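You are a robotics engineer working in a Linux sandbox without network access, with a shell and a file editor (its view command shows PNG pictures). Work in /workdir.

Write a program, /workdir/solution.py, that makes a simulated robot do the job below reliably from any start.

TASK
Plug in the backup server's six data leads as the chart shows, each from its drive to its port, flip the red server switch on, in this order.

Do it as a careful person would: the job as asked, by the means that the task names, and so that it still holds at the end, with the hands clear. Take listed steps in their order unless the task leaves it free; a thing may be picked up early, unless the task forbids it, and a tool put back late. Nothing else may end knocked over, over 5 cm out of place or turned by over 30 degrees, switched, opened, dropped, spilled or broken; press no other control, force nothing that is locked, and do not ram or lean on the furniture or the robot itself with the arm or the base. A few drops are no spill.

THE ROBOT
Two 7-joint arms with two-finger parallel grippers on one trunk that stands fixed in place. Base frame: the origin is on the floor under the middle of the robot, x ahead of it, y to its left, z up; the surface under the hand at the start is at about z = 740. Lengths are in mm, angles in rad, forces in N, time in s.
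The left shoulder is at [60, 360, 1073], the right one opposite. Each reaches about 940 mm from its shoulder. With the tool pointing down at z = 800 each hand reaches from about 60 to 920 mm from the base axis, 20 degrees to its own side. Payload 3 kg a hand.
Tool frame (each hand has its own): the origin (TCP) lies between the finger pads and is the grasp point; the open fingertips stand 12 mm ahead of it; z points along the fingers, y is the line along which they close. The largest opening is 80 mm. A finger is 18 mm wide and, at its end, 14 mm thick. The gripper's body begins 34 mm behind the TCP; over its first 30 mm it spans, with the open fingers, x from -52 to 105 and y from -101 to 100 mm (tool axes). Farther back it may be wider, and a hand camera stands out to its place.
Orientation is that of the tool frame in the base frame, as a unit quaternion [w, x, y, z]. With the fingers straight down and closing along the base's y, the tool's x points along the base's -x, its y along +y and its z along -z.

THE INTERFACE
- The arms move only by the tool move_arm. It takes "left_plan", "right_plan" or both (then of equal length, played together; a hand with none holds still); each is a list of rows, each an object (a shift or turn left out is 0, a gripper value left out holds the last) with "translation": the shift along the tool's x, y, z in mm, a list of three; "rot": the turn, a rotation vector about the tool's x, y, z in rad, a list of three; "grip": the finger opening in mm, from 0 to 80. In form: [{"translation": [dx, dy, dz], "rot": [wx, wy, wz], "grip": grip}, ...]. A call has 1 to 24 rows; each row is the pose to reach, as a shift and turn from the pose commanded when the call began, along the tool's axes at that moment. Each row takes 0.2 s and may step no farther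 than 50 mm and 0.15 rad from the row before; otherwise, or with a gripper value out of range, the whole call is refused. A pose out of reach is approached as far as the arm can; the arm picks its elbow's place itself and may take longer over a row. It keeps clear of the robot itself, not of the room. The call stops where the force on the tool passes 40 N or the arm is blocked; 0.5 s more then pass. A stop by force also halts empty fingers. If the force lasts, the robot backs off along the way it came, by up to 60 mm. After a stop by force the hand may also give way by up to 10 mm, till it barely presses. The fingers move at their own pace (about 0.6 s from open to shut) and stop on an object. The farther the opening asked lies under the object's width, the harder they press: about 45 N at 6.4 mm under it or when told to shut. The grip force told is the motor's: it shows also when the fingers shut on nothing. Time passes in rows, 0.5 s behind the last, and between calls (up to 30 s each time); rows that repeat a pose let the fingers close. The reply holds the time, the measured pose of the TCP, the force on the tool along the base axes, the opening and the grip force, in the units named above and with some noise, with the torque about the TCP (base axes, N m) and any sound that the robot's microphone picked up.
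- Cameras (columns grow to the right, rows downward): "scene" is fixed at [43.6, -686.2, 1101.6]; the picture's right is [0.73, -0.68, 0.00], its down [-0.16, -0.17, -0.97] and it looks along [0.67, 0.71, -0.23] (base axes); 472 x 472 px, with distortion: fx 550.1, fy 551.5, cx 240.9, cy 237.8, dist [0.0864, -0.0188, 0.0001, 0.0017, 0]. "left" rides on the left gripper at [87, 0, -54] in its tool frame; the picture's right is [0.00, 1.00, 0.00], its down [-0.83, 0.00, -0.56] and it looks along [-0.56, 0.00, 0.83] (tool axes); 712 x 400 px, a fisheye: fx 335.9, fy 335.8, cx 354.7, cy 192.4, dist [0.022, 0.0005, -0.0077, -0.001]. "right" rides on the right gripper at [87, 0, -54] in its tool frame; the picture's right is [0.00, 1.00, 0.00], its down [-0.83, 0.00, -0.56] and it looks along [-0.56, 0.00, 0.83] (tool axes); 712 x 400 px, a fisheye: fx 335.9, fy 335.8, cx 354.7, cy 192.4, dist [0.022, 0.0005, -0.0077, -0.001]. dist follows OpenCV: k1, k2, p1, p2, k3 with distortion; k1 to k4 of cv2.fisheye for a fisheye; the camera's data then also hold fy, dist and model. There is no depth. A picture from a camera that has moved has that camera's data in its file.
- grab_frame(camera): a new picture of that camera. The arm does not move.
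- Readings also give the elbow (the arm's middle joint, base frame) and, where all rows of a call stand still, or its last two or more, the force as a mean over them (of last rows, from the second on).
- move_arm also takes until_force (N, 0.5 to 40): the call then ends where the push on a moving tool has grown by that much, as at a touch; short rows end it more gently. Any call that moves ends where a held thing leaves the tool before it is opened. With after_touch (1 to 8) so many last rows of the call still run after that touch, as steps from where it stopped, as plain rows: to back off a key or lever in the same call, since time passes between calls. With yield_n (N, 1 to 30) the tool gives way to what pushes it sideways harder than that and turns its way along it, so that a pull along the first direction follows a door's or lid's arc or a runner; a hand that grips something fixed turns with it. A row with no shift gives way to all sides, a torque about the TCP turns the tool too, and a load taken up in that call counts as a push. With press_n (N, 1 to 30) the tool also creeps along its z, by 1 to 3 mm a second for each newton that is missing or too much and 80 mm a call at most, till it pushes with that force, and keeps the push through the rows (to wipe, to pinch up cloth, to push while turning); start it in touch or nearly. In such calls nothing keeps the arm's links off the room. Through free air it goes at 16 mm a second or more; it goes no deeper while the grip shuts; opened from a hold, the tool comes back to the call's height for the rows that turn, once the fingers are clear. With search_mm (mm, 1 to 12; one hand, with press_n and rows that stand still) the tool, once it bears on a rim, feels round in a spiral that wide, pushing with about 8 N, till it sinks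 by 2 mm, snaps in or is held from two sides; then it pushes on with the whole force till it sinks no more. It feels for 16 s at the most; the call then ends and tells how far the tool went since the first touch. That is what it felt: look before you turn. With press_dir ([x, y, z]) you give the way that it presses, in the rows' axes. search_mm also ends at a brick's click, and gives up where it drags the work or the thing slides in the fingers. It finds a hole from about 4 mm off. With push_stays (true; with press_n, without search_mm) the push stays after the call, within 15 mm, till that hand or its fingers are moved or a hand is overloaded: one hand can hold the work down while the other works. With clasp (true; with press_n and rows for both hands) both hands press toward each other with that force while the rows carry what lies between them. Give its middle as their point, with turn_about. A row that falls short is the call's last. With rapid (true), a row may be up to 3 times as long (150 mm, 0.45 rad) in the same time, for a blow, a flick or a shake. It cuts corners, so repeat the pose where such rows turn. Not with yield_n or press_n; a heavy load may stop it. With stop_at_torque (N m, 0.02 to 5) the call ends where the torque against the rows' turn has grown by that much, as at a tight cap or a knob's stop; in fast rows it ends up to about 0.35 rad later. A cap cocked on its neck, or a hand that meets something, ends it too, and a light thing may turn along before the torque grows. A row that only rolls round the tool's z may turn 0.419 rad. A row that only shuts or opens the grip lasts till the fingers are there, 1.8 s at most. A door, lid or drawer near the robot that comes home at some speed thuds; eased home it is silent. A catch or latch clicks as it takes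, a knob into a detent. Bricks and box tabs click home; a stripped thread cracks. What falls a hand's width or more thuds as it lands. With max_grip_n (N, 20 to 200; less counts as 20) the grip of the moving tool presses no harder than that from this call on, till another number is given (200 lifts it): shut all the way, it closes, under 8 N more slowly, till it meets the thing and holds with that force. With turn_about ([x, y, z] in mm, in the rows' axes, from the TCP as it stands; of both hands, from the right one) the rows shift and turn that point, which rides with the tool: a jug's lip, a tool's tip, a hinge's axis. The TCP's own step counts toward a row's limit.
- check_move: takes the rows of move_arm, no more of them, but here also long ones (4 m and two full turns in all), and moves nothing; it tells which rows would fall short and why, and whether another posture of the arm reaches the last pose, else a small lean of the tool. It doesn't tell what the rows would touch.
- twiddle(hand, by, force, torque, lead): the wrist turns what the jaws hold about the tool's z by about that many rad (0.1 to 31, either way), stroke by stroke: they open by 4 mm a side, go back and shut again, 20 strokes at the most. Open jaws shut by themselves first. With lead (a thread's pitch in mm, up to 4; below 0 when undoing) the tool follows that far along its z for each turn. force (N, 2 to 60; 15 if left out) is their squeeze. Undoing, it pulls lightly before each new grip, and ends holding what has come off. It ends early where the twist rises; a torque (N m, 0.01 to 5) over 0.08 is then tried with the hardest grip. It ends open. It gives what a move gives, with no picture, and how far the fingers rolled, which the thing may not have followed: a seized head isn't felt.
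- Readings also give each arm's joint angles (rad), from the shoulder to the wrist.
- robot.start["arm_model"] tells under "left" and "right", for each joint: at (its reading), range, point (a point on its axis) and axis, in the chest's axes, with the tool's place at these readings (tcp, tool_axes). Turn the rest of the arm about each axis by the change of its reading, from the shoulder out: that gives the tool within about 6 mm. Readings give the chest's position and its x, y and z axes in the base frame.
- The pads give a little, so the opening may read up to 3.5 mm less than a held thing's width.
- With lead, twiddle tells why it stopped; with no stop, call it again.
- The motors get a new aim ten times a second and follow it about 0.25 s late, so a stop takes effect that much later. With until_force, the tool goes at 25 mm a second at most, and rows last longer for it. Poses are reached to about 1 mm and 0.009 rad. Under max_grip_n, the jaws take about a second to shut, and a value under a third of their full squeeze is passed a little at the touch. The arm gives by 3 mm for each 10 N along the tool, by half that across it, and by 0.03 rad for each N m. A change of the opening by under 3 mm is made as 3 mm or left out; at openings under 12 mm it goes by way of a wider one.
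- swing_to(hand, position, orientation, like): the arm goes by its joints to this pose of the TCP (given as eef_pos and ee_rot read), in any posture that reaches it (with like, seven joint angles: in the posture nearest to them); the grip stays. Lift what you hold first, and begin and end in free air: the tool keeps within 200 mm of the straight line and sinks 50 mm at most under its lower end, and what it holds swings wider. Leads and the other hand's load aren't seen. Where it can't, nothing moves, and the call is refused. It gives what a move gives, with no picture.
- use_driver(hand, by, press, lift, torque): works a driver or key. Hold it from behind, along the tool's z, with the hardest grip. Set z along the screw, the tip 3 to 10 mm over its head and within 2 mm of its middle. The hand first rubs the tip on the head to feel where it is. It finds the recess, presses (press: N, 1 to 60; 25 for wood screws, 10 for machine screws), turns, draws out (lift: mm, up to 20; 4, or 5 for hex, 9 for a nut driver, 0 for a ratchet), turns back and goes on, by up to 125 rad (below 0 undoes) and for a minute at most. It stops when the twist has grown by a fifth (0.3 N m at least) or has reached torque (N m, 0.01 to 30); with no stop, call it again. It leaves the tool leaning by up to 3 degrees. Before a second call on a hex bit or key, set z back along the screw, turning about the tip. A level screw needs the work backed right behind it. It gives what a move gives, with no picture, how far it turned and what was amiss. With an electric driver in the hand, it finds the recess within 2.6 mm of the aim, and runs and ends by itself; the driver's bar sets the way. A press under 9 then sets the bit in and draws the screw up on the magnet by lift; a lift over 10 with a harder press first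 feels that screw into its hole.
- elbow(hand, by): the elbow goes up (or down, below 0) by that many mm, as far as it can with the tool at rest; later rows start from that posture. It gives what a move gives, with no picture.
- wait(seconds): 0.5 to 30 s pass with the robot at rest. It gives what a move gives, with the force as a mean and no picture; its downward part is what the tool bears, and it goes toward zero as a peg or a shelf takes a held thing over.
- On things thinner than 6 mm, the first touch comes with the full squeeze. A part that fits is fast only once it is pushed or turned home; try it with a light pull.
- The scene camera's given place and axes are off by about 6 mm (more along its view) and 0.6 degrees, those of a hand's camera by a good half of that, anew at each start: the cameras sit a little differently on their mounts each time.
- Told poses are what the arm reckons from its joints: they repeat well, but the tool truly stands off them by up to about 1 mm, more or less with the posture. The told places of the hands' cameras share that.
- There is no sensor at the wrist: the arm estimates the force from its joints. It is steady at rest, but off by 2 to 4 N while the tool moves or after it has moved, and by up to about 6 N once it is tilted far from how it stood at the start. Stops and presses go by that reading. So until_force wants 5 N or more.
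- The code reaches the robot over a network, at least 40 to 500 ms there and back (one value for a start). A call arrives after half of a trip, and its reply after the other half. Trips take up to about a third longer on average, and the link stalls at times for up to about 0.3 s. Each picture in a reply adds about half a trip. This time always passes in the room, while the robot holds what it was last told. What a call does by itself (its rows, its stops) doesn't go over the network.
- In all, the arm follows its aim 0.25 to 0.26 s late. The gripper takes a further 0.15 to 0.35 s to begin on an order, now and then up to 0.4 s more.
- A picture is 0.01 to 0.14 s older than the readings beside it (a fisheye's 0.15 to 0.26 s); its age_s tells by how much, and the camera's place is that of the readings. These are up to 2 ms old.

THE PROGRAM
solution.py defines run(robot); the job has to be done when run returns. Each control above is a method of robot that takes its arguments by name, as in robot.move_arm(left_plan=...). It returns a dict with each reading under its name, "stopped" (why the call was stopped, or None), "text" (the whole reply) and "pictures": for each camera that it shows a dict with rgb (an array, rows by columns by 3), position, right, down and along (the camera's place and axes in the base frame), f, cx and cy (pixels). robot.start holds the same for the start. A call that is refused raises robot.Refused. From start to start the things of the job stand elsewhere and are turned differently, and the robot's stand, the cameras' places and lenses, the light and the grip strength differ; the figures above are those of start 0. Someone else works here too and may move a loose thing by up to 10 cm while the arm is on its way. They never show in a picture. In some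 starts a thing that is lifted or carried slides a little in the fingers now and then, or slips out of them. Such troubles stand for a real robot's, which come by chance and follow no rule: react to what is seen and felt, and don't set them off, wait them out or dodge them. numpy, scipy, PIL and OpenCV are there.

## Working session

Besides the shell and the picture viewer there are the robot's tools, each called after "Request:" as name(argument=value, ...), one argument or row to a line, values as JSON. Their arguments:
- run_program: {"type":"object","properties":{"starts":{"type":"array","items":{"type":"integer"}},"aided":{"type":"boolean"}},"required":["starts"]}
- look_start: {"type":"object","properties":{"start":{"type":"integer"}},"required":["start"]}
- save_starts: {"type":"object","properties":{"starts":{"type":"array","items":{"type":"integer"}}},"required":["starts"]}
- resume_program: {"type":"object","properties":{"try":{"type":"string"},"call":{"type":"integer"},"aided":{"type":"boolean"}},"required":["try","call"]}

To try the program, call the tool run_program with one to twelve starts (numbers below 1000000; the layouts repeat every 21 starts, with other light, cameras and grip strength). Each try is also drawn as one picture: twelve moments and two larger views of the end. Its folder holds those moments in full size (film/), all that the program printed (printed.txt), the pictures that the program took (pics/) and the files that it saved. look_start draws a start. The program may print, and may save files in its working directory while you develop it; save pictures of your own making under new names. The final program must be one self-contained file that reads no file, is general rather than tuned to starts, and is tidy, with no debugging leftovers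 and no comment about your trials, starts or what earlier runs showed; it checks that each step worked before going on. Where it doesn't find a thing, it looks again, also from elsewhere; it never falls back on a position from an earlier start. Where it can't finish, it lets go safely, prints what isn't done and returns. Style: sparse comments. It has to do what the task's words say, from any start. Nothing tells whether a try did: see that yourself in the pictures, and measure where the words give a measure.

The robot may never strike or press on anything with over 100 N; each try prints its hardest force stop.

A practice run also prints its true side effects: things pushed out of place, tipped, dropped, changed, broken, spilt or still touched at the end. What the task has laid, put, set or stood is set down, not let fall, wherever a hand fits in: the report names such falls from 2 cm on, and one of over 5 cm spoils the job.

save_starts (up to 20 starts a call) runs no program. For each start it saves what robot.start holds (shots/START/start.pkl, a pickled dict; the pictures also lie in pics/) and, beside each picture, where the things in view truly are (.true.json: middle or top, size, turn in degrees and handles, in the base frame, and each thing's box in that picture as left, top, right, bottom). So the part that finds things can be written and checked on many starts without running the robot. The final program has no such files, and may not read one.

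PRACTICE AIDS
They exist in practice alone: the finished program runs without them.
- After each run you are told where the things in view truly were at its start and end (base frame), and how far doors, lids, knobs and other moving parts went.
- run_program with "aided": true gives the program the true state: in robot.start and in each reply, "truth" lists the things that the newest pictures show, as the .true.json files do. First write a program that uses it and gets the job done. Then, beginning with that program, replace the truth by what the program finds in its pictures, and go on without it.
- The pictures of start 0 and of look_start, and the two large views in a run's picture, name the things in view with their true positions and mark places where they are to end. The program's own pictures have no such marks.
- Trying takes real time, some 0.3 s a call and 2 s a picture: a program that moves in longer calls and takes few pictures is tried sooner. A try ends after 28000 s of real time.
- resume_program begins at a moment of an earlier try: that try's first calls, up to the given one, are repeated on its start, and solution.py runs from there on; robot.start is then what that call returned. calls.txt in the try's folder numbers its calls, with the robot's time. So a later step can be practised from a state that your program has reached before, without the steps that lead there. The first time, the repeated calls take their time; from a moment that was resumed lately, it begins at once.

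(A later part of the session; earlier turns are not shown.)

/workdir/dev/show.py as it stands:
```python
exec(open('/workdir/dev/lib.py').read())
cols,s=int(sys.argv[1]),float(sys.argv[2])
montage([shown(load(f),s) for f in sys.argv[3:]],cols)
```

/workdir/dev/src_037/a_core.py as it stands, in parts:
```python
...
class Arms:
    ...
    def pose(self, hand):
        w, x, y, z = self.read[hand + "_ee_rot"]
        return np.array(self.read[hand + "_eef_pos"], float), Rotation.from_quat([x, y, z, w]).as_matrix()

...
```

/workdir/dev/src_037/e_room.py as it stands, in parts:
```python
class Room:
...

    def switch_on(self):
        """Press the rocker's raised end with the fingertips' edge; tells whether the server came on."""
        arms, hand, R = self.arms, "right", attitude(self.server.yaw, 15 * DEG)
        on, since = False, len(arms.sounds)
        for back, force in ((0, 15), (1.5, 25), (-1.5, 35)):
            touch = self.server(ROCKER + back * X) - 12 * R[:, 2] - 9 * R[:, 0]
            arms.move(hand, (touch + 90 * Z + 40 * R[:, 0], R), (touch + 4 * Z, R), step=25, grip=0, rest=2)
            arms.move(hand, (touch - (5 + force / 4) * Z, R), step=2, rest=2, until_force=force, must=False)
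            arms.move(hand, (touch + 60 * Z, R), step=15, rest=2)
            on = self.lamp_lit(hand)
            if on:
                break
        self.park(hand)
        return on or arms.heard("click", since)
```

Request:
run_program(
  starts=[9,4,7,8,11,16,18,19],
  aided=true,
)

```text
start 9: the program ran to its end; ended at 1703 s after 1088 calls; force stops 2, the hardest at 40 N; side effects: none; picture: runs/037_start9/film.png
truly, at the start (base frame, mm): red data lead middle [595.0, 103.0, 743.0]; red plug middle [488.0, 120.0, 746.0], turned -89.0 degrees; red plug middle [489.0, 72.0, 746.0], turned -89.0 degrees; yellow data lead middle [572.0, -307.0, 743.0]; yellow plug middle [483.0, -261.0, 746.0], turned -59.0 degrees; yellow plug middle [508.0, -302.0, 746.0], turned -59.0 degrees; green data lead middle [723.0, 321.0, 743.0]; green plug middle [625.0, 369.0, 746.0], turned -104.0 degrees; green plug middle [614.0, 322.0, 746.0], turned -104.0 degrees; blue data lead middle [724.0, -519.0, 743.0]; blue plug middle [624.0, -476.0, 746.0], turned -101.0 degrees; blue plug middle [615.0, -523.0, 746.0], turned -101.0 degrees; white data lead middle [635.0, 247.0, 743.0]; white plug middle [526.0, 234.0, 746.0], turned -71.0 degrees; white plug middle [542.0, 189.0, 746.0], turned -71.0 degrees; purple data lead middle [742.0, -316.0, 743.0]
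truly, at the end (base frame, mm): red data lead middle [751.0, -75.0, 888.0]; red plug middle [814.0, -14.0, 870.0], turned 165.0 degrees; red plug middle [671.0, -20.0, 792.0], turned 165.0 degrees; yellow data lead middle [748.0, -120.0, 867.0]; yellow plug middle [805.0, -53.0, 870.0], turned -16.0 degrees; yellow plug middle [652.0, -97.0, 792.0], turned -16.0 degrees; green data lead middle [732.0, -73.0, 843.0]; green plug middle [794.0, -91.0, 870.0], turned 164.0 degrees; green plug middle [681.0, 19.0, 792.0], turned -16.0 degrees; blue data lead middle [709.0, -97.0, 861.0]; blue plug middle [632.0, -174.0, 792.0], turned -12.0 degrees; blue plug middle [785.0, -130.0, 870.0], turned -12.0 degrees; white data lead middle [754.0, -76.0, 883.0]; white plug middle [661.0, -58.0, 792.0], turned 166.0 degrees; white plug middle [775.0, -169.0, 870.0], turned -14.0 degrees; purple data lead middle [709.0, -194.0, 842.0]
All six leads are plugged in, and the server is on.

start 4: the program ran to its end; ended at 1414 s after 771 calls; force stops 0; side effects: none; picture: runs/037_start4/film.png
truly, at the start (base frame, mm): red data lead middle [636.0, 187.0, 743.0]; red plug middle [528.0, 171.0, 746.0], turned -69.0 degrees; red plug middle [545.0, 126.0, 746.0], turned -69.0 degrees; yellow data lead middle [726.0, -405.0, 743.0]; yellow plug middle [620.0, -381.0, 746.0], turned -90.0 degrees; yellow plug middle [619.0, -429.0, 746.0], turned -90.0 degrees; green data lead middle [696.0, 282.0, 743.0]; green plug middle [611.0, 351.0, 746.0], turned -117.0 degrees; green plug middle [590.0, 309.0, 746.0], turned -117.0 degrees; blue data lead middle [643.0, -471.0, 743.0]; blue plug middle [540.0, -427.0, 746.0], turned -95.0 degrees; blue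 plug middle [536.0, -475.0, 746.0], turned -95.0 degrees; white data lead middle [718.0, 146.0, 743.0]; white plug middle [611.0, 165.0, 746.0], turned -88.0 degrees; white plug middle [613.0, 117.0, 746.0], turned -87.0 degrees; purple data lead middle [830.0, -330.0, 743.0]
truly, at the end (base frame, mm): red data lead middle [677.0, -70.0, 878.0]; red plug middle [740.0, -11.0, 870.0], turned 168.0 degrees; red plug middle [597.0, -24.0, 792.0], turned -13.0 degrees; yellow data lead middle [663.0, -86.0, 846.0]; yellow plug middle [581.0, -103.0, 792.0], turned 168.0 degrees; yellow plug middle [731.0, -50.0, 870.0], turned 168.0 degrees; green data lead middle [656.0, -78.0, 851.0]; green plug middle [725.0, -90.0, 870.0], turned 168.0 degrees; green plug middle [604.0, 15.0, 792.0], turned -13.0 degrees; blue data lead middle [649.0, -103.0, 862.0]; blue plug middle [565.0, -181.0, 792.0], turned -9.0 degrees; blue plug middle [717.0, -129.0, 870.0], turned -10.0 degrees; white data lead middle [623.0, -152.0, 862.0]; white plug middle [709.0, -168.0, 870.0], turned -9.0 degrees; white plug middle [589.0, -63.0, 792.0], turned 169.0 degrees; purple data lead middle [664.0, -133.0, 885.0]
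All six leads are plugged in, and the server is on.

start 7: the program ran to its end; ended at 2079 s after 1029 calls; force stops 1, the hardest at 40 N; side effects: none; picture: runs/037_start7/film.png
truly, at the start (base frame, mm): red data lead middle [593.0, 179.0, 743.0]; red plug middle [485.0, 196.0, 746.0], turned -86.0 degrees; red plug middle [488.0, 148.0, 746.0], turned -86.0 degrees; yellow data lead middle [613.0, -374.0, 743.0]; yellow plug middle [504.0, -358.0, 746.0], turned -86.0 degrees; yellow plug middle [508.0, -405.0, 746.0], turned -86.0 degrees; green data lead middle [694.0, 408.0, 743.0]; green plug middle [585.0, 399.0, 746.0], turned -73.0 degrees; green plug middle [600.0, 353.0, 746.0], turned -73.0 degrees; blue data lead middle [663.0, -546.0, 743.0]; blue plug middle [582.0, -472.0, 746.0], turned -120.0 degrees; blue plug middle [558.0, -514.0, 746.0], turned -120.0 degrees; white data lead middle [745.0, 239.0, 743.0]; white plug middle [654.0, 300.0, 746.0], turned -111.0 degrees; white plug middle [637.0, 255.0, 746.0], turned -111.0 degrees; purple data lead middle [561.0, -228.0, 743.0]
truly, at the end (base frame, mm): red data lead middle [702.0, -11.0, 862.0]; red plug middle [755.0, 54.0, 870.0], turned -180.0 degrees; red plug middle [618.0, 11.0, 792.0], turned 3.0 degrees; yellow data lead middle [722.0, -69.0, 877.0]; yellow plug middle [756.0, 15.0, 870.0], turned 180.0 degrees; yellow plug middle [621.0, -70.0, 792.0], turned 0.0 degrees; green data lead middle [688.0, -27.0, 847.0]; green plug middle [757.0, -25.0, 870.0], turned 180.0 degrees; green plug middle [617.0, 50.0, 792.0], turned 0.0 degrees; blue data lead middle [693.0, -90.0, 839.0]; blue plug middle [758.0, -65.0, 870.0], turned 4.0 degrees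; blue plug middle [623.0, -150.0, 792.0], turned 4.0 degrees; white data lead middle [713.0, -22.0, 885.0]; white plug middle [619.0, -30.0, 792.0], turned -176.0 degrees; white plug middle [759.0, -105.0, 870.0], turned 3.0 degrees; purple data lead middle [702.0, -147.0, 838.0]
All six leads are plugged in, and the server is on.

start 8: the program ran to its end; ended at 1221 s after 699 calls; force stops 0; side effects: none; picture: runs/037_start8/film.png
truly, at the start (base frame, mm): red data lead middle [505.0, 300.0, 743.0]; red plug middle [395.0, 299.0, 746.0], turned -77.0 degrees; red plug middle [406.0, 252.0, 746.0], turned -77.0 degrees; yellow data lead middle [762.0, -204.0, 743.0]; yellow plug middle [654.0, -233.0, 746.0], turned -66.0 degrees; yellow plug middle [679.0, -270.0, 746.0], turned -62.0 degrees; green data lead middle [586.0, 487.0, 743.0]; green plug middle [484.0, 525.0, 746.0], turned -98.0 degrees; green plug middle [477.0, 478.0, 746.0], turned -98.0 degrees; blue data lead middle [609.0, -421.0, 743.0]; blue plug middle [526.0, -350.0, 746.0], turned -118.0 degrees; blue plug middle [504.0, -393.0, 746.0], turned -118.0 degrees; white data lead middle [586.0, 384.0, 743.0]; white plug middle [481.0, 414.0, 746.0], turned -93.0 degrees; white plug middle [478.0, 366.0, 746.0], turned -93.0 degrees; purple data lead middle [644.0, -159.0, 743.0]
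truly, at the end (base frame, mm): red data lead middle [568.0, 101.0, 878.0]; red plug middle [619.0, 171.0, 870.0], turned -177.0 degrees; red plug middle [482.0, 124.0, 792.0], turned 3.0 degrees; yellow data lead middle [590.0, 46.0, 877.0]; yellow plug middle [621.0, 131.0, 870.0], turned -178.0 degrees; yellow plug middle [488.0, 44.0, 792.0], turned 1.0 degrees; green data lead middle [554.0, 86.0, 851.0]; green plug middle [623.0, 91.0, 870.0], turned -178.0 degrees; green plug middle [481.0, 164.0, 792.0], turned 1.0 degrees; blue data lead middle [546.0, 61.0, 865.0]; blue plug middle [492.0, -35.0, 792.0], turned 4.0 degrees; blue plug middle [625.0, 52.0, 870.0], turned 4.0 degrees; white data lead middle [578.0, 93.0, 893.0]; white plug middle [486.0, 84.0, 792.0], turned -176.0 degrees; white plug middle [628.0, 12.0, 870.0], turned 3.0 degrees; purple data lead middle [567.0, 39.0, 903.0]
All six leads are plugged in, and the server is on.

start 11: the program ran to its end; ended at 1098 s after 726 calls; force stops 0; side effects: none; picture: runs/037_start11/film.png
truly, at the start (base frame, mm): red data lead middle [536.0, 259.0, 743.0]; red plug middle [424.0, 277.0, 746.0], turned -67.0 degrees; red plug middle [443.0, 233.0, 746.0], turned -67.0 degrees; yellow data lead middle [516.0, -275.0, 743.0]; yellow plug middle [403.0, -265.0, 746.0], turned -60.0 degrees; yellow plug middle [427.0, -306.0, 746.0], turned -60.0 degrees; green data lead middle [540.0, 443.0, 743.0]; green plug middle [437.0, 408.0, 746.0], turned -58.0 degrees; green plug middle [462.0, 367.0, 746.0], turned -58.0 degrees; blue data lead middle [711.0, -403.0, 743.0]; blue plug middle [603.0, -423.0, 746.0], turned -67.0 degrees; blue plug middle [622.0, -467.0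, 746.0], turned -67.0 degrees; white data lead middle [679.0, 322.0, 743.0]; white plug middle [570.0, 335.0, 746.0], turned -84.0 degrees; white plug middle [575.0, 287.0, 746.0], turned -84.0 degrees; purple data lead middle [676.0, -218.0, 743.0]
truly, at the end (base frame, mm): red data lead middle [568.0, 109.0, 895.0]; red plug middle [511.0, 56.0, 792.0], turned -2.0 degrees; red plug middle [651.0, 89.0, 870.0], turned 175.0 degrees; yellow data lead middle [597.0, -34.0, 868.0]; yellow plug middle [648.0, 48.0, 870.0], turned 177.0 degrees; yellow plug middle [507.0, -23.0, 792.0], turned -5.0 degrees; green data lead middle [580.0, 32.0, 837.0]; green plug middle [513.0, 96.0, 792.0], turned 175.0 degrees; green plug middle [646.0, 9.0, 870.0], turned 175.0 degrees; blue data lead middle [574.0, -29.0, 846.0]; blue plug middle [502.0, -103.0, 792.0], turned 179.0 degrees; blue plug middle [644.0, -31.0, 870.0], turned -2.0 degrees; white data lead middle [610.0, 14.0, 878.0]; white plug middle [509.0, 17.0, 792.0], turned 178.0 degrees; white plug middle [642.0, -71.0, 870.0], turned -3.0 degrees; purple data lead middle [591.0, -39.0, 888.0]
All six leads are plugged in, and the server is on.

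start 16: the program ran to its end; ended at 1089 s after 723 calls; force stops 0; side effects: none; picture: runs/037_start16/film.png
truly, at the start (base frame, mm): red data lead middle [725.0, 141.0, 744.0]; red plug middle [618.0, 167.0, 746.0], turned -91.0 degrees; red plug middle [618.0, 119.0, 746.0], turned -90.0 degrees; yellow data lead middle [564.0, -380.0, 743.0]; yellow plug middle [457.0, -360.0, 746.0], turned -88.0 degrees; yellow plug middle [458.0, -407.0, 746.0], turned -88.0 degrees; green data lead middle [659.0, 289.0, 743.0]; green plug middle [566.0, 347.0, 746.0], turned -109.0 degrees; green plug middle [550.0, 302.0, 746.0], turned -110.0 degrees; blue data lead middle [796.0, -565.0, 743.0]; blue plug middle [711.0, -497.0, 746.0], turned -116.0 degrees; blue plug middle [690.0, -540.0, 746.0], turned -116.0 degrees; white data lead middle [652.0, 184.0, 743.0]; white plug middle [543.0, 185.0, 746.0], turned -79.0 degrees; white plug middle [553.0, 138.0, 746.0], turned -79.0 degrees; purple data lead middle [672.0, -318.0, 743.0]
truly, at the end (base frame, mm): red data lead middle [636.0, -40.0, 879.0]; red plug middle [685.0, 31.0, 870.0], turned -177.0 degrees; red plug middle [550.0, -17.0, 792.0], turned 2.0 degrees; yellow data lead middle [656.0, -96.0, 877.0]; yellow plug middle [687.0, -9.0, 870.0], turned -177.0 degrees; yellow plug middle [555.0, -97.0, 792.0], turned 1.0 degrees; green data lead middle [624.0, -56.0, 851.0]; green plug middle [690.0, -49.0, 870.0], turned -178.0 degrees; green plug middle [548.0, 23.0, 792.0], turned 1.0 degrees; blue data lead middle [622.0, -90.0, 856.0]; blue plug middle [559.0, -177.0, 792.0], turned -175.0 degrees; blue plug middle [692.0, -89.0, 870.0], turned 4.0 degrees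; white data lead middle [645.0, -48.0, 894.0]; white plug middle [552.0, -57.0, 792.0], turned -176.0 degrees; white plug middle [694.0, -129.0, 870.0], turned 5.0 degrees; purple data lead middle [639.0, -106.0, 882.0]
All six leads are plugged in, and the server is on.

start 18: the program ran to its end; ended at 2401 s after 1327 calls; force stops 10, the hardest at 45 N; side effects: none; picture: runs/037_start18/film.png
truly, at the start (base frame, mm): red data lead middle [665.0, 176.0, 743.0]; red plug middle [566.0, 222.0, 746.0], turned -103.0 degrees; red plug middle [556.0, 176.0, 746.0], turned -103.0 degrees; yellow data lead middle [726.0, -412.0, 743.0]; yellow plug middle [642.0, -342.0, 746.0], turned -117.0 degrees; yellow plug middle [620.0, -385.0, 746.0], turned -117.0 degrees; green data lead middle [568.0, 239.0, 743.0]; green plug middle [462.0, 267.0, 746.0], turned -92.0 degrees; green plug middle [460.0, 219.0, 746.0], turned -92.0 degrees; blue data lead middle [597.0, -563.0, 743.0]; blue plug middle [525.0, -481.0, 746.0], turned -126.0 degrees; blue plug middle [497.0, -519.0, 746.0], turned -126.0 degrees; white data lead middle [672.0, 287.0, 743.0]; white plug middle [573.0, 334.0, 746.0], turned -103.0 degrees; white plug middle [562.0, 288.0, 746.0], turned -103.0 degrees; purple data lead middle [614.0, -234.0, 743.0]
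truly, at the end (base frame, mm): red data lead middle [499.0, -71.0, 871.0]; red plug middle [511.0, 9.0, 870.0], turned -146.0 degrees; red plug middle [418.0, -100.0, 792.0], turned 34.0 degrees; yellow data lead middle [519.0, 62.0, 766.0]; yellow plug middle [418.0, -10.0, 776.0], turned 122.0 degrees; green data lead middle [480.0, -105.0, 852.0]; green plug middle [555.0, -58.0, 870.0], turned -148.0 degrees; green plug middle [395.0, -67.0, 793.0], turned 34.0 degrees; blue data lead middle [533.0, -145.0, 838.0]; blue plug middle [577.0, -91.0, 870.0], turned 35.0 degrees; blue plug middle [507.0, -234.0, 792.0], turned 35.0 degrees; white data lead middle [447.0, -88.0, 801.0]; white plug middle [357.0, 3.0, 750.0], turned -151.0 degrees; white plug middle [448.0, -218.0, 779.0], turned -144.0 degrees; purple data lead middle [603.0, -233.0, 743.0]; purple plug middle [520.0, -302.0, 748.0], turned -30.0 degrees
", line 1527, in g
    r=f(self,*a,**k)
  File "solution.py", line 1442, in connect
    self.fetch()
    ~~~~~~~~~~^^
  File "solution.py", line 1258, in fetch
    self.pick()
    ~~~~~~~~~^^
  File "solution.py", line 1527, in g
    r=f(self,*a,**k)
  File "solution.py", line 1046, in pick
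    self.room.park(*HANDS)
    ~~~~~~~~~~~~~~^^^^^^^^
  File "solution.py", line 803, in park
    self.arms.swing(hand, (np.array([470.0, y * OUT[hand], 1070.0]), attitude(0, -8 * DEG)))
    ~~~~~~~~~~~~~~~^^^^^^^^^^^^^^^^^^^^^^^^^^^^^^^^^^^^^^^^^^^^^^^^^^^^^^^^^^^^^^^^^^^^^^^^^
  File "solution.py", line 275, in swing
    arrived = self.call("swing_to", hand=hand, position=p.tolist(), orientation=[w, x, y, z], like=like)
  File "solution.py", line 1507, in _logged
    if self.read['time']>CAP[0]: raise KeyError('dev cap')
                                 ^^^^^^^^^^^^^^^^^^^^^^^^^
KeyError: 'dev cap'

start 19: the program ran to its end; ended at 1130 s after 750 calls; force stops 1, the hardest at 40 N; side effects: none; picture: runs/037_start19/film.png
truly, at the start (base frame, mm): red data lead middle [817.0, 166.0, 743.0]; red plug middle [708.0, 174.0, 746.0], turned -81.0 degrees; red plug middle [715.0, 127.0, 746.0], turned -82.0 degrees; yellow data lead middle [768.0, -401.0, 743.0]; yellow plug middle [657.0, -386.0, 746.0], turned -80.0 degrees; yellow plug middle [665.0, -433.0, 746.0], turned -80.0 degrees; green data lead middle [620.0, 313.0, 743.0]; green plug middle [532.0, 255.0, 746.0], turned -51.0 degrees; green plug middle [562.0, 217.0, 746.0], turned -51.0 degrees; blue data lead middle [599.0, -505.0, 743.0]; blue plug middle [505.0, -449.0, 746.0], turned -108.0 degrees; blue plug middle [490.0, -494.0, 746.0], turned -108.0 degrees; white data lead middle [738.0, 225.0, 743.0]; white plug middle [652.0, 282.0, 746.0], turned -122.0 degrees; white plug middle [627.0, 242.0, 746.0], turned -122.0 degrees; purple data lead middle [864.0, -293.0, 743.0]
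truly, at the end (base frame, mm): red data lead middle [723.0, -46.0, 878.0]; red plug middle [777.0, 19.0, 870.0], turned 174.0 degrees; red plug middle [636.0, -8.0, 792.0], turned -6.0 degrees; yellow data lead middle [719.0, -103.0, 868.0]; yellow plug middle [773.0, -21.0, 870.0], turned 173.0 degrees; yellow plug middle [628.0, -87.0, 792.0], turned -7.0 degrees; green data lead middle [695.0, -68.0, 869.0]; green plug middle [769.0, -60.0, 870.0], turned 174.0 degrees; green plug middle [639.0, 32.0, 792.0], turned 173.0 degrees; blue data lead middle [686.0, -84.0, 878.0]; blue plug middle [621.0, -167.0, 792.0], turned -4.0 degrees; blue plug middle [765.0, -100.0, 870.0], turned -5.0 degrees; white data lead middle [725.0, -52.0, 886.0]; white plug middle [632.0, -48.0, 792.0], turned 175.0 degrees; white plug middle [762.0, -140.0, 870.0], turned -5.0 degrees; purple data lead middle [715.0, -108.0, 886.0]
All six leads are plugged in, and the server is on.
```

```bash
cd /workdir && cat > dev/ov.sh <<'E'
#!/bin/bash
# overview of runs: dev/ov.sh 037
cd /workdir; for d in runs/$1*; do echo "== $d"; grep -n -E "# (LEAD|SETBACK|SHOWN.*False)|MOVED|leant|would meet|heard: (pop|thud)|stopped.*(limit|blocked|asked)" $d/log.txt | grep -v "switch_on" | sed -E 's/el\[[^]]*\] q\[[^]]*\]//; s/stops so far[^|]*//; s/; the commanded pose.*//; s/\(the readings[^)]*\)//' | cut -c1-210 | awk '/LEAD/{sub(/ +# LEAD /,""); printf "%s ",$0; n=1; next} {if(n)print ""; n=0; print} END{print ""}' | head -${2:-40}; done
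E
chmod +x dev/ov.sh; dev/ov.sh 037
```

```text
== runs/037_start11
15:green 127:blue 235:yellow 340:red 458:white 589:purple 
== runs/037_start16
15:green 122:blue 250:yellow 365:red 473:white 604:purple 
== runs/037_start18
15:green 122:blue 257:yellow 354:red 470:white 
570: 996.2 wpress move r p[ 718 -121  877] hd91 ln52 w16.4 F[-2 -1  0]  heard: snap | | stopped in row 3 (right hand): the force on the tool passed its limit at 40 N 
581:   # SETBACK insert the white plug did not go in
598:1058.6 wunplug move r p[ 718 -124  909] hd91 ln50 w16.2 F[-1 -3 -3]  heard: pop | 
600:1062.3 wlet_hang move l p[ 572   88 1056] hd-90 ln7 w11.3 F[-1 -1  2]  | stopped in row 6 (right hand): the force on the tool passed its limit at 40 N 
601:1062.3 wlet_hang move r p[ 625 -110  993] hd91 ln43 w16.2 F[ -1   3 -11]  | stopped in row 6 (right hand): the force on the tool passed its limit at 40 N 
602:   # SETBACK let_hang a move ended early: stopped in row 6 (right hand): the force on the tool passed its limit at 40 N 
603:1065.5 wlet_hang move l p[ 404  110 1088] hd-90 ln24 w11.3 F[3 2 1]  heard: pop, pop | 
604:1065.5 wlet_hang move r p[ 403 -111 1090] hd90 ln25 w16.2 F[-1  0 -2]  heard: pop, pop | 
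686:   # SETBACK insert the white plug did not go in
735:   # SETBACK insert the white plug did not go in
784:   # SETBACK insert the white plug did not go in
833:   # SETBACK insert the white plug did not go in
836:1412.5 wset_down move l p[424  58 793] hd1 ln0 w12.0 F[0 0 1]  | stopped in row 12 (right hand): the force on the tool changed by as much as was asked
837:1412.5 wset_down move r p[ 432 -192  790] hd2 ln1 w16.1 F[ 0 -2  0]  | stopped in row 12 (right hand): the force on the tool changed by as much as was asked
845:1462.4 wrise move r p[ 431 -349 1071] hd2 ln0 w50.1 F[-2  1 -1]  heard: thud | 
847:purple 
857:1479.1 ppick move r p[ 539 -316  769] hd37 ln0 w25.1 F[ 0  0 -2]  | stopped in row 2 (right hand): the force on the tool changed by as much as was asked
859:   # SETBACK pick the purple plug was not taken
898:1556.7 ppick move r p[ 521 -302  787] hd60 ln1 w25.1 F[-2  0 -1]  | stopped in row 2 (right hand): the force on the tool passed its limit at 40 N 
899:   # SETBACK pick a move ended early: stopped in row 2 (right hand): the force on the tool passed its limit at 40 N 
938:1633.1 ppick move r p[ 521 -302  786] hd60 ln0 w25.1 F[-1 -1  0]  | stopped in row 2 (right hand): the force on the tool passed its limit at 42 N 
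939:   # SETBACK pick a move ended early: stopped in row 2 (right hand): the force on the tool passed its limit at 42 N 
978:1710.0 ppick move r p[ 522 -301  786] hd60 ln1 w25.2 F[0 0 1]  | stopped in row 2 (right hand): the force on the tool passed its limit at 40 N 
979:   # SETBACK pick a move ended early: stopped in row 2 (right hand): the force on the tool passed its limit at 40 N 
1018:1786.3 ppick move r p[ 522 -300  786] hd60 ln0 w25.2 F[-1  1  2]  | stopped in row 2 (right hand): the force on the tool passed its limit at 40 N 
1019:   # SETBACK pick a move ended early: stopped in row 2 (right hand): the force on the tool passed its limit at 40 N 
1058:1865.1 ppick move r p[ 522 -302  786] hd59 ln0 w25.2 F[-2 -1  1]  | stopped in row 2 (right hand): the force on the tool passed its limit at 40 N 
1059:   # SETBACK pick a move ended early: stopped in row 2 (right hand): the force on the tool passed its limit at 40 N 
1075:   # SHOWN green [137.9  20.  858. ] False
1076:   # SHOWN green [  0.  100.  779.7] False
1077:   # SHOWN blue [137.9 -20.  858. ] False
1078:   # SHOWN blue [   0.  -100.   779.7] False
1079:   # SHOWN yellow [137.9  60.  858. ] False
1080:   # SHOWN yellow [  0.  -20.  779.7] False
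1081:   # SHOWN red [137.9 100.  858. ] False
1082:   # SHOWN red [  0.   60.  779.7] False
1083:green 
1122:1978.4 gpick move r p[ 399 -127  792] hd106 ln0 w25.2 F[ 1 -1 -1]  | stopped in row 2 (right hand): the force on the tool passed its limit at 40 N 
1123:   # SETBACK pick a move ended early: stopped in row 2 (right hand): the force on the tool passed its limit at 40 N 
== runs/037_start19
15:green 
111: 157.0 gpress move l p[772 -56 883] hd-96 ln49 w17.0 F[ 2  1 -3]  | stopped in row 4 (left hand): the force on the tool passed its limit at 40 N 
156:blue 269:yellow 384:red 494:white 613:purple 
== runs/037_start4
15:green 123:blue 
203: 371.2 bto_drive move l p[ 400  110 1090] hd-90 ln25 w11.0 F[0 0 2]  heard: thud | stopped in row 6 (right hand): the held thing left the tool
204: 371.2 bto_drive move r p[ 400 -110 1090] hd90 ln25 w0.0 F[-2  0 -1]  heard: thud | stopped in row 6 (right hand): the held thing left the tool
205:   # SETBACK to_drive the plug slipped out of the right hand
292:yellow 388:red 495:white 
505: 912.4 wpick move l p[607 109 765] hd80 ln0 w25.1 F[0 0 3]  stopped in row 3 (left hand): the force on the tool changed by as much as was asked
628:purple 
== runs/037_start7
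15:green 130:blue 239:yellow 
249: 511.8 ypick move r p[ 507 -392  764] hd-2 ln0 w25.3 F[0 1 2]  stopped in row 3 (right hand): the force on the tool changed by as much as was asked
352:red 
538:   # SETBACK insert the red plug did not go in
555:1051.3 runplug move l p[755  59 909] hd-87 ln50 w16.2 F[-2  1 -2]  heard: pop
656:white 792:purple 
805:1537.6 pdraw_out move r p[ 374 -296  765] hd1 ln5 w16.0 F[ 1 -1  4]  stopped in row 10 (right hand): the force on the tool changed by as much as was asked
813:1558.7 pdraw_out move r p[ 392 -273  764] hd1 ln0 w16.0 F[1 0 4]  stopped in row 3 (right hand): the force on the tool changed by as much as was asked
816:1567.3 pdraw_out move r p[ 364 -308  766] hd1 ln8 w16.0 F[0 0 7]  stopped in row 5 (right hand): the force on the tool changed by as much as was asked
824:   # SETBACK draw_out the purple lead is stuck under the server
870:1701.8 ppick move r p[ 386 -302  768] hd-39 ln0 w25.1 F[2 0 1]  stopped in row 2 (right hand): the force on the tool changed by as much as was asked
874:1708.0 ppick move r p[ 408 -320  764] hd-39 ln0 w15.0 F[2 0 1]  stopped in row 2 (right hand): the force on the tool changed by as much as was asked
876:   # SETBACK pick the purple plug was not taken

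== runs/037_start8
16:green 124:blue 230:yellow 338:red 468:white 584:purple 
== runs/037_start9
15:green 131:blue 240:yellow 
365: 554.8 ypress move l p[799 -51 877] hd-14 ln48 w11.4 F[ 0 -1  0]  heard: snap | | stopped in row 6 (left hand): the force on the tool passed its limit at 40 N 
386:red 
499: 772.2 rpress move r p[664 -18 800] hd-14 ln46 w11.2 F[0 2 0]  heard: snap | | stopped in row 5 (right hand): the force on the tool passed its limit at 40 N 
505:white 
541: 841.7 wpick move l p[526 233 764] hd19 ln0 w25.2 F[0 0 1]  | stopped in row 3 (left hand): the force on the tool changed by as much as was asked
728:   # SETBACK insert the white plug did not go in
745:1112.1 wunplug move r p[ 774 -174  908] hd76 ln50 w16.3 F[-1  0  2]  heard: pop | 
907:   # SETBACK insert the white plug did not go in
924:1339.3 wunplug move r p[ 774 -174  908] hd76 ln50 w16.3 F[-1  0  1]  heard: pop | 
1024:purple 
```

```bash
cd /workdir && c() { sed -E 's/el\[[^]]*\] q\[[^]]*\]//; s/stops so far[^|]*//; s/; the commanded pose.*//; s/\(the readings[^)]*\)//' | cut -c1-200; }; sed -n 555,612p runs/037_start18/log.txt | c; echo ======; sed -n 440,540p runs/037_start7/log.txt | c
```

```text
   # HELD 146 left off [-0.6  0.5  1. ] lean 47 w 11.3 True d[ 0.  -2.1 -0.3] yaw1 tilt15/15
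 977.1 wto_drive move l p[400  50 960] hd-100 ln48 w11.3 F[3 1 0]  
 977.1 wto_drive move r p[ 400  -67 1200] hd90 ln0 w16.9 F[-2  0  0]  
 979.3 wto_drive move l p[ 400  110 1090] hd-90 ln25 w11.3 F[1 1 1]  
 979.3 wto_drive move r p[ 400 -111 1090] hd90 ln25 w16.9 F[-1  0 -1]  
 983.0 wto_drive move l p[ 644   80 1040] hd-90 ln0 w11.3 F[2 2 1]  
 983.0 wto_drive move r p[ 718 -120 1017] hd90 ln20 w16.9 F[-1 -1 -1]  
   # FOLLOW 148 n 319 d [ 0.2 -0.6 -0.3] [ 0.2 -0.7 -0.3] yaw 0.01 
 987.5 wto_drive move r p[ 718 -120  906] hd91 ln50 w16.9 F[ 0 -1 -1]  
   # HELD 149 right off [ 0.  -3.2 -0.5] lean 50 w 16.9 True d[ 1.4 -3.1 -1.1] yaw1 tilt0/0
 989.9 winsert move r p[ 718 -120  888] hd92 ln50 w16.9 F[-1 -2  0]  
 992.3 wpress move r p[ 718 -120  883] hd92 ln50 w16.2 F[-12  -4  25]  
   # PRESS right {} False depth 2.9
 994.8 wpress move r p[ 718 -120  881] hd92 ln50 w16.4 F[-12  -5  24]  
   # PRESS right {'sway': 2.5} False depth 5.1
 996.2 wpress move r p[ 718 -121  877] hd91 ln52 w16.4 F[-2 -1  0]  heard: snap | | stopped in row 3 (right hand): the force on the tool passed its limit at 40 N 
   # PRESS right {'rock': -0.09} True depth 9.3
 997.4 winsert move r p[ 718 -121  877] hd91 ln52 w16.4 F[-1 -2  0]  
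 999.3 wleave move r p[ 718 -121  877] hd92 ln52 w30.2 F[-2 -2  0]  
1008.3 wrise move r p[ 718 -133 1070] hd92 ln52 w30.4 F[ 0 -2 -2]  
1011.8 wrise swin r p[ 470 -413 1070] hd-0 ln8 w30.4 F[ 0  1 -1]  
1015.5 wto_port move l p[ 502  -45 1020] hd2 ln10 w11.3 F[1 2 0]  
   # FOLLOW 150 n 320 d [-0.6  0.2 -0.3] [-0.6  0.3 -0.3] yaw -0.03 
1020.1 wto_port move l p[502 -45 880] hd2 ln47 w11.3 F[ 3  2 -2]  
1022.6 wto_port move l p[572 -43 829] hd2 ln47 w11.3 F[3 2 0]  
   # HELD 151 left off [-2.1 -0.2  7.9] lean 47 w 11.3 False d[ 2.1 -1.  -7.4] yaw2 tilt0/1
   # SETBACK insert the white plug did not go in
1024.9 wwithdraw move l p[572 -43 930] hd2 ln47 w11.3 F[ 3  2 -1]  
1026.4 wwithdraw move r p[ 470 -412 1070] hd-0 ln8 w30.4 F[-1  0 -1]  
1028.0 wrise move r p[ 470 -412 1070] hd-0 ln8 w30.4 F[-1  0 -1]  
1029.0 wrise swin r p[ 470 -412 1070] hd-0 ln8 w30.4 F[-1  0 -1]  
1032.7 wunplug move l p[ 644   80 1041] hd-90 ln0 w11.3 F[1 0 0]  
1035.9 woverview move r p[ 509 -120  913] hd10 ln27 w30.4 F[-2 -2 -1]  
1038.9 woverview move r p[ 545 -188  961] hd43 ln21 w30.4 F[-1 -1 -1]  
1041.4 woverview move r p[ 599 -132 1019] hd14 ln7 w30.4 F[-1  0 -3]  
1044.4 woverview swin r p[ 469 -412 1070] hd0 ln8 w30.4 F[ 0  0 -2]  
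   # FOLLOW 154 n 802 d [ 0.1 -0.1 -0.4] [ 0.1  0.  -0.4] yaw -0.05 
   # SHOWN white [137.9 -60.  858. ] True
1048.0 wunplug swin r p[ 719 -169 1050] hd92 ln15 w30.4 F[-1  0 -1]  
1049.1 wunplug move r p[ 719 -170 1050] hd92 ln15 w30.4 F[-1  0 -1]  
1050.9 wunplug move r p[ 718 -157  909] hd91 ln50 w30.4 F[-2  0 -1]  
1053.7 wunplug move r p[ 718 -124  879] hd91 ln50 w30.4 F[-4 -1 -1]  
1055.5 wunplug move r p[ 718 -123  879] hd92 ln50 w16.2 F[-3 -1  0]  
1058.6 wunplug move r p[ 718 -124  909] hd91 ln50 w16.2 F[-1 -3 -3]  heard: pop | 
1060.5 wunplug move r p[ 714 -119  963] hd92 ln50 w16.2 F[ -8   4 -13]  
1062.3 wlet_hang move l p[ 572   88 1056] hd-90 ln7 w11.3 F[-1 -1  2]  | stopped in row 6 (right hand): the force on the tool passed its limit at 40 N 
1062.3 wlet_hang move r p[ 625 -110  993] hd91 ln43 w16.2 F[ -1   3 -11]  | stopped in row 6 (right hand): the force on the tool passed its limit at 40 N 
   # SETBACK let_hang a move ended early: stopped in row 6 (right hand): the force on the tool passed its limit at 40 N 
1065.5 wlet_hang move l p[ 404  110 1088] hd-90 ln24 w11.3 F[3 2 1]  heard: pop, pop | 
1065.5 wlet_hang move r p[ 403 -111 1090] hd90 ln25 w16.2 F[-1  0 -2]  heard: pop, pop | 
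1067.9 wlet_hang move l p[ 403   66 1247] hd-90 ln0 w11.3 F[3 0 0]  
1067.9 wlet_hang move r p[403  -1 955] hd105 ln50 w16.2 F[-1 -2 -1]  
1069.9 wlet_hang move r p[402  -1 955] hd105 ln50 w50.3 F[-1 -2 -1]  
1072.0 wlet_hang move r p[ 432 -132  960] hd110 ln48 w50.3 F[-1  0 -1]  
1074.0 wcatch swin r p[ 430 -200 1010] hd120 ln35 w50.3 F[-1  0 -1]  
1075.2 wcatch move r p[ 430 -200 1009] hd120 ln35 w50.3 F[-1  0 -1]  
1077.2 whanging swin r p[ 480  -53 1005] hd146 ln43 w50.3 F[-2  0 -1]  
1078.3 whanging move r p[ 480  -54 1005] hd146 ln43 w50.3 F[-2  0 -1]  
======
 866.2 rto_drive move r p[ 400 -110 1090] hd90 ln25 w11.1 F[1 2 0]  
 870.5 rto_drive move l p[ 754   58 1017] hd-90 ln20 w16.2 F[-3  0 -2]  
 870.5 rto_drive move r p[ 696 -149 1040] hd90 ln0 w11.1 F[0 0 0]  
   # FOLLOW 121 n 384 d [-0.3  0.1  1.6] [-0.3  0.4  1.6] yaw -0.09 
 875.7 rto_drive move l p[754  58 908] hd-87 ln50 w16.1 F[-1  0 -1]  
   # HELD 122 left off [ 0.  -1.5  1.1] lean 50 w 16.1 True d[-0.1  1.7 -0.8] yaw-0 tilt0/4
 878.5 rinsert move l p[755  58 890] hd-87 ln50 w16.1 F[-1  1 -2]  
 881.1 rpress move l p[755  58 878] hd-88 ln51 w16.1 F[-9  3 24]  heard: snap
   # PRESS left {} True depth 9.9
 882.5 rinsert move l p[755  58 878] hd-87 ln51 w16.1 F[ 4 -1 -1]  
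 884.9 rleave move l p[755  58 878] hd-87 ln51 w30.1 F[-2  0 -2]  
 894.0 rrise move l p[ 754   69 1069] hd-87 ln50 w30.1 F[-2 -1 -4]  
 897.3 rrise swin l p[ 471  350 1070] hd-0 ln8 w30.1 F[-2  0  0]  
 900.8 rto_port move r p[ 542    4 1021] hd3 ln10 w11.1 F[ 0 -1  1]  
   # FOLLOW 123 n 346 d [-0.5 -0.4 -0.3] [-0.5 -0.5 -0.3] yaw 0.05 
 905.3 rto_port move r p[543   5 881] hd2 ln46 w11.1 F[0 1 1]  
 907.9 rto_port move r p[613   8 830] hd2 ln46 w11.1 F[0 1 1]  
   # HELD 124 right off [-0.9  0.1  2.7] lean 46 w 11.1 True d[-0.5  0.5 -1.4] yaw0 tilt1/5
   # PORT [0.2 0.5]
 910.7 rinsert move r p[612   8 813] hd2 ln46 w11.1 F[1 0 1]  
 913.3 rpress move r p[612   8 809] hd2 ln47 w11.1 F[-2 -4 23]  
   # PRESS right {} False depth 1.6
 915.9 rpress move r p[613   8 809] hd2 ln47 w11.1 F[-2 -4 25]  
   # PRESS right {'sway': 1.5} False depth 1.6
 917.2 rinsert move r p[612   7 809] hd2 ln46 w11.1 F[1 0 1]  
 919.4 rinsert move r p[613   8 831] hd2 ln47 w11.1 F[0 0 0]  
   # HELD 125 right off [-0.8  0.   2.4] lean 47 w 11.1 True d[-1.2  0.4 -1.5] yaw0 tilt1/4
   # PORT [0.2 0.3]
 922.2 rinsert move r p[610   8 813] hd3 ln47 w11.1 F[1 0 0]  
 924.9 rpress move r p[611   7 809] hd3 ln48 w11.1 F[-2 -4 26]  
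   # PRESS right {} False depth 1.6
 927.5 rpress move r p[611   7 809] hd3 ln48 w11.1 F[-2 -4 26]  
   # PRESS right {'sway': 1.5} False depth 1.6
 928.9 rinsert move r p[609   7 810] hd3 ln48 w11.1 F[1 0 2]  
 930.9 rinsert move r p[614   8 830] hd3 ln48 w11.1 F[0 0 1]  
   # HELD 126 right off [-0.9 -0.1  2.4] lean 48 w 11.1 True d[-1.2  0.1 -1.1] yaw-0 tilt1/3
   # PORT [0.2 0.2]
 933.7 rinsert move r p[616   8 812] hd3 ln48 w11.1 F[ 1 -1  1]  
 936.3 rpress move r p[615   8 809] hd2 ln49 w11.1 F[-3 -4 25]  
   # PRESS right {} False depth 1.0
 938.9 rpress move r p[616   8 809] hd2 ln49 w11.1 F[-2 -4 25]  
   # PRESS right {'sway': 1.5} False depth 1.0
 940.3 rinsert move r p[615   8 809] hd3 ln48 w11.1 F[2 0 2]  
 942.5 rinsert move r p[612   8 830] hd3 ln49 w11.1 F[1 0 1]  
   # HELD 127 right off [-1.   0.   2.4] lean 49 w 11.1 True d[-1.   0.1 -1.2] yaw-0 tilt0/2
   # PORT [0.1 0.2]
 945.3 rinsert move r p[608   8 812] hd3 ln49 w11.1 F[1 1 1]  
 947.9 rpress move r p[608   8 809] hd2 ln49 w11.1 F[-2 -2 24]  
   # PRESS right {} False depth 1.1
 950.5 rpress move r p[608   7 809] hd2 ln49 w11.1 F[ 0  0 25]  
   # PRESS right {'sway': 1.5} False depth 1.1
 951.9 rinsert move r p[607   7 809] hd3 ln49 w11.1 F[2 1 1]  
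 954.1 rinsert move r p[613   7 831] hd3 ln49 w11.1 F[ 1  0 -1]  
   # HELD 128 right off [-0.8  0.1  2.4] lean 49 w 11.1 True d[-0.8  0.  -1.1] yaw-0 tilt0/2
   # PORT [0.1 0.2]
 956.8 rinsert move r p[618   8 812] hd2 ln49 w11.1 F[ 1 -1  0]  
 959.5 rpress move r p[618   8 809] hd2 ln50 w11.1 F[-2 -3 26]  
   # PRESS right {} False depth 1.0
 962.1 rpress move r p[618   8 809] hd2 ln50 w11.1 F[-2 -3 26]  
   # PRESS right {'sway': 1.5} False depth 1.0
 963.5 rinsert move r p[617   8 809] hd2 ln49 w11.1 F[ 1 -1  1]  
 965.8 rinsert move r p[613   8 830] hd2 ln49 w11.1 F[1 0 0]  
   # HELD 129 right off [-0.1  0.1  2.5] lean 49 w 11.1 True d[-1.4  0.2 -1.8] yaw1 tilt0/2
   # PORT [0.1 0.3]
 968.5 rinsert move r p[612  10 813] hd2 ln50 w11.1 F[0 0 1]  
 971.2 rpress move r p[612  10 809] hd2 ln50 w11.1 F[-4 -4 26]  
   # PRESS right {} False depth 1.3
 973.7 rpress move r p[612  10 809] hd2 ln50 w11.1 F[-3 -3 26]  
   # PRESS right {'sway': 1.5} False depth 1.3
 975.2 rinsert move r p[612   9 809] hd2 ln50 w11.1 F[0 0 1]  
 977.4 rinsert move r p[613   7 831] hd2 ln49 w11.1 F[0 0 1]  
   # HELD 130 right off [0.1 0.1 2.3] lean 50 w 11.1 True d[-1.5  0.  -1.3] yaw1 tilt1/2
   # PORT [-0.   0.2]
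 980.1 rinsert move r p[615   5 813] hd2 ln49 w11.1 F[0 0 0]  
 982.8 rpress move r p[614   5 809] hd2 ln50 w11.1 F[-3 -4 25]  
   # PRESS right {} False depth 1.2
 985.4 rpress move r p[614   5 809] hd2 ln50 w11.1 F[-3 -3 25]  
   # PRESS right {'sway': 1.5} False depth 1.2
 986.8 rinsert move r p[614   5 809] hd2 ln50 w11.1 F[1 1 3]  
 989.0 rinsert move r p[613   7 830] hd2 ln49 w11.1 F[0 0 0]  
   # HELD 131 right off [0.4 0.2 2.3] lean 50 w 11.1 True d[-2.6  0.6 -1.3] yaw0 tilt0/1
   # PORT [0.2 0.1]
 991.8 rinsert move r p[606   7 812] hd2 ln50 w11.1 F[0 1 1]  
 994.4 rpress move r p[606   7 809] hd2 ln50 w11.1 F[-4 -3 26]  
   # PRESS right {} False depth 1.2
 997.0 rpress move r p[606   7 809] hd2 ln50 w11.1 F[-4 -3 26]  
   # PRESS right {'sway': 1.5} False depth 1.3
 998.4 rinsert move r p[605   6 809] hd2 ln50 w11.1 F[0 1 1]  
1000.8 rinsert move r p[614   7 831] hd3 ln50 w11.1 F[0 1 0]  
   # HELD 132 right off [0.  0.1 2.1] lean 50 w 11.1 True d[-1.6  0.7 -0.9] yaw-0 tilt0/1
   # PORT [0.2 0.2]
1003.5 rinsert move r p[620   8 812] hd3 ln50 w11.1 F[0 0 0]  
1006.1 rpress move r p[620   8 809] hd2 ln51 w11.1 F[-3 -4 24]  
   # PRESS right {} False depth 1.2
1008.8 rpress move r p[621   8 809] hd2 ln51 w11.1 F[-2 -2 24]  
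   # PRESS right {'sway': 1.5} False depth 1.2
1010.2 rinsert move r p[620   8 809] hd3 ln50 w11.1 F[1 1 3]  
1012.6 rinsert move r p[613   7 829] hd2 ln50 w11.1 F[0 0 0]  
   # SETBACK insert the red plug did not go in
1014.2 rwithdraw move l p[ 470  350 1070] hd-0 ln8 w30.1 F[-2  3  0]  
1016.1 rrise move l p[ 470  350 1070] hd-0 ln8 w30.1 F[-2  3  0]  
```

```bash
cd /workdir && python3 dev/show.py 2 1 runs/037_start18/15[01234]*.pk runs/037_start18/148*.pk; c() { sed -E 's/el\[[^]]*\] q\[[^]]*\]//; s/stops so far[^|]*//; s/; the commanded pose.*//; s/\(the readings[^)]*\)//' | cut -c1-200; }; sed -n 625,656p runs/037_start7/log.txt | c
```

```text
1165.0 rcatch move r p[405  -4 933] hd121 ln77 w12.0 F[2 1 0]  
   # HELD 153 right off [1.4 0.1 0.5] lean 47 w 12.0 True d[ 1.  -0.5 -1.4] yaw-0 tilt32/31
1169.5 rto_drive move l p[ 400   66 1199] hd-90 ln0 w16.1 F[-4 -1 -2]  
1169.5 rto_drive move r p[399 -50 960] hd100 ln48 w12.0 F[1 0 1]  
1171.9 rto_drive move l p[ 400  110 1090] hd-90 ln25 w16.1 F[-1  1 -2]  
1171.9 rto_drive move r p[ 400 -110 1090] hd90 ln25 w12.0 F[1 1 0]  
1176.1 rto_drive move l p[ 755   58 1017] hd-90 ln20 w16.1 F[-2  0 -1]  
1176.1 rto_drive move r p[ 697 -148 1040] hd90 ln0 w12.0 F[ 2 -1  0]  
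   # FOLLOW 155 n 391 d [-0.2  0.4  1.5] [-0.2  0.6  1.5] yaw -0.08 
1181.4 rto_drive move l p[755  58 908] hd-87 ln50 w16.1 F[-2  0 -1]  
   # HELD 156 left off [ 0.  -1.5  1.4] lean 50 w 16.1 True d[ 0.1  1.7 -0.5] yaw-0 tilt0/0
1184.2 rinsert move l p[755  57 890] hd-87 ln50 w16.1 F[-1  1 -3]  
1186.8 rpress move l p[755  59 878] hd-87 ln50 w16.1 F[-8  3 24]  heard: snap
   # PRESS left {} True depth 10.3
1188.2 rinsert move l p[755  59 878] hd-87 ln50 w16.1 F[0 0 2]  
1190.7 rleave move l p[755  59 878] hd-87 ln50 w30.1 F[-1  0 -2]  
1199.8 rrise move l p[ 753   70 1068] hd-87 ln50 w30.1 F[-3  1 -1]  
1203.1 rrise swin l p[ 470  350 1070] hd-0 ln8 w30.1 F[-2  0 -3]  
1206.5 rto_port move r p[ 545    4 1019] hd3 ln10 w12.0 F[ 1 -1  1]  
   # FOLLOW 157 n 338 d [-0.  -0.2 -0.4] [ 0.  -0.3 -0.4] yaw 0.03 
1211.9 rto_port move r p[545   4 879] hd2 ln47 w12.0 F[-1  0  0]  
1215.3 rto_port move r p[616   8 828] hd2 ln47 w12.0 F[ 1 -1  0]  
   # HELD 158 right off [1.5 0.  1. ] lean 47 w 12.0 True d[-1.7 -0.1 -1.7] yaw0 tilt0/1
   # PORT [0.2 0.1]
1218.1 rinsert move r p[615   8 811] hd3 ln46 w12.0 F[2 0 1]  
1220.7 rpress move r p[615   8 799] hd3 ln47 w12.0 F[-4 -3 16]  heard: snap
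   # PRESS right {} True depth 9.8
1222.1 rinsert move r p[615   8 799] hd3 ln47 w12.0 F[2 2 2]  
1224.2 rleave move r p[614   7 799] hd3 ln47 w26.0 F[ 1 -1  1]  
1237.0 rrise move r p[ 564    5 1070] hd3 ln47 w26.0 F[1 0 0]  
1242.3 rrise swin r p[ 470 -402 1070] hd0 ln8 w26.0 F[3 0 1]  
   # LEAD white
```

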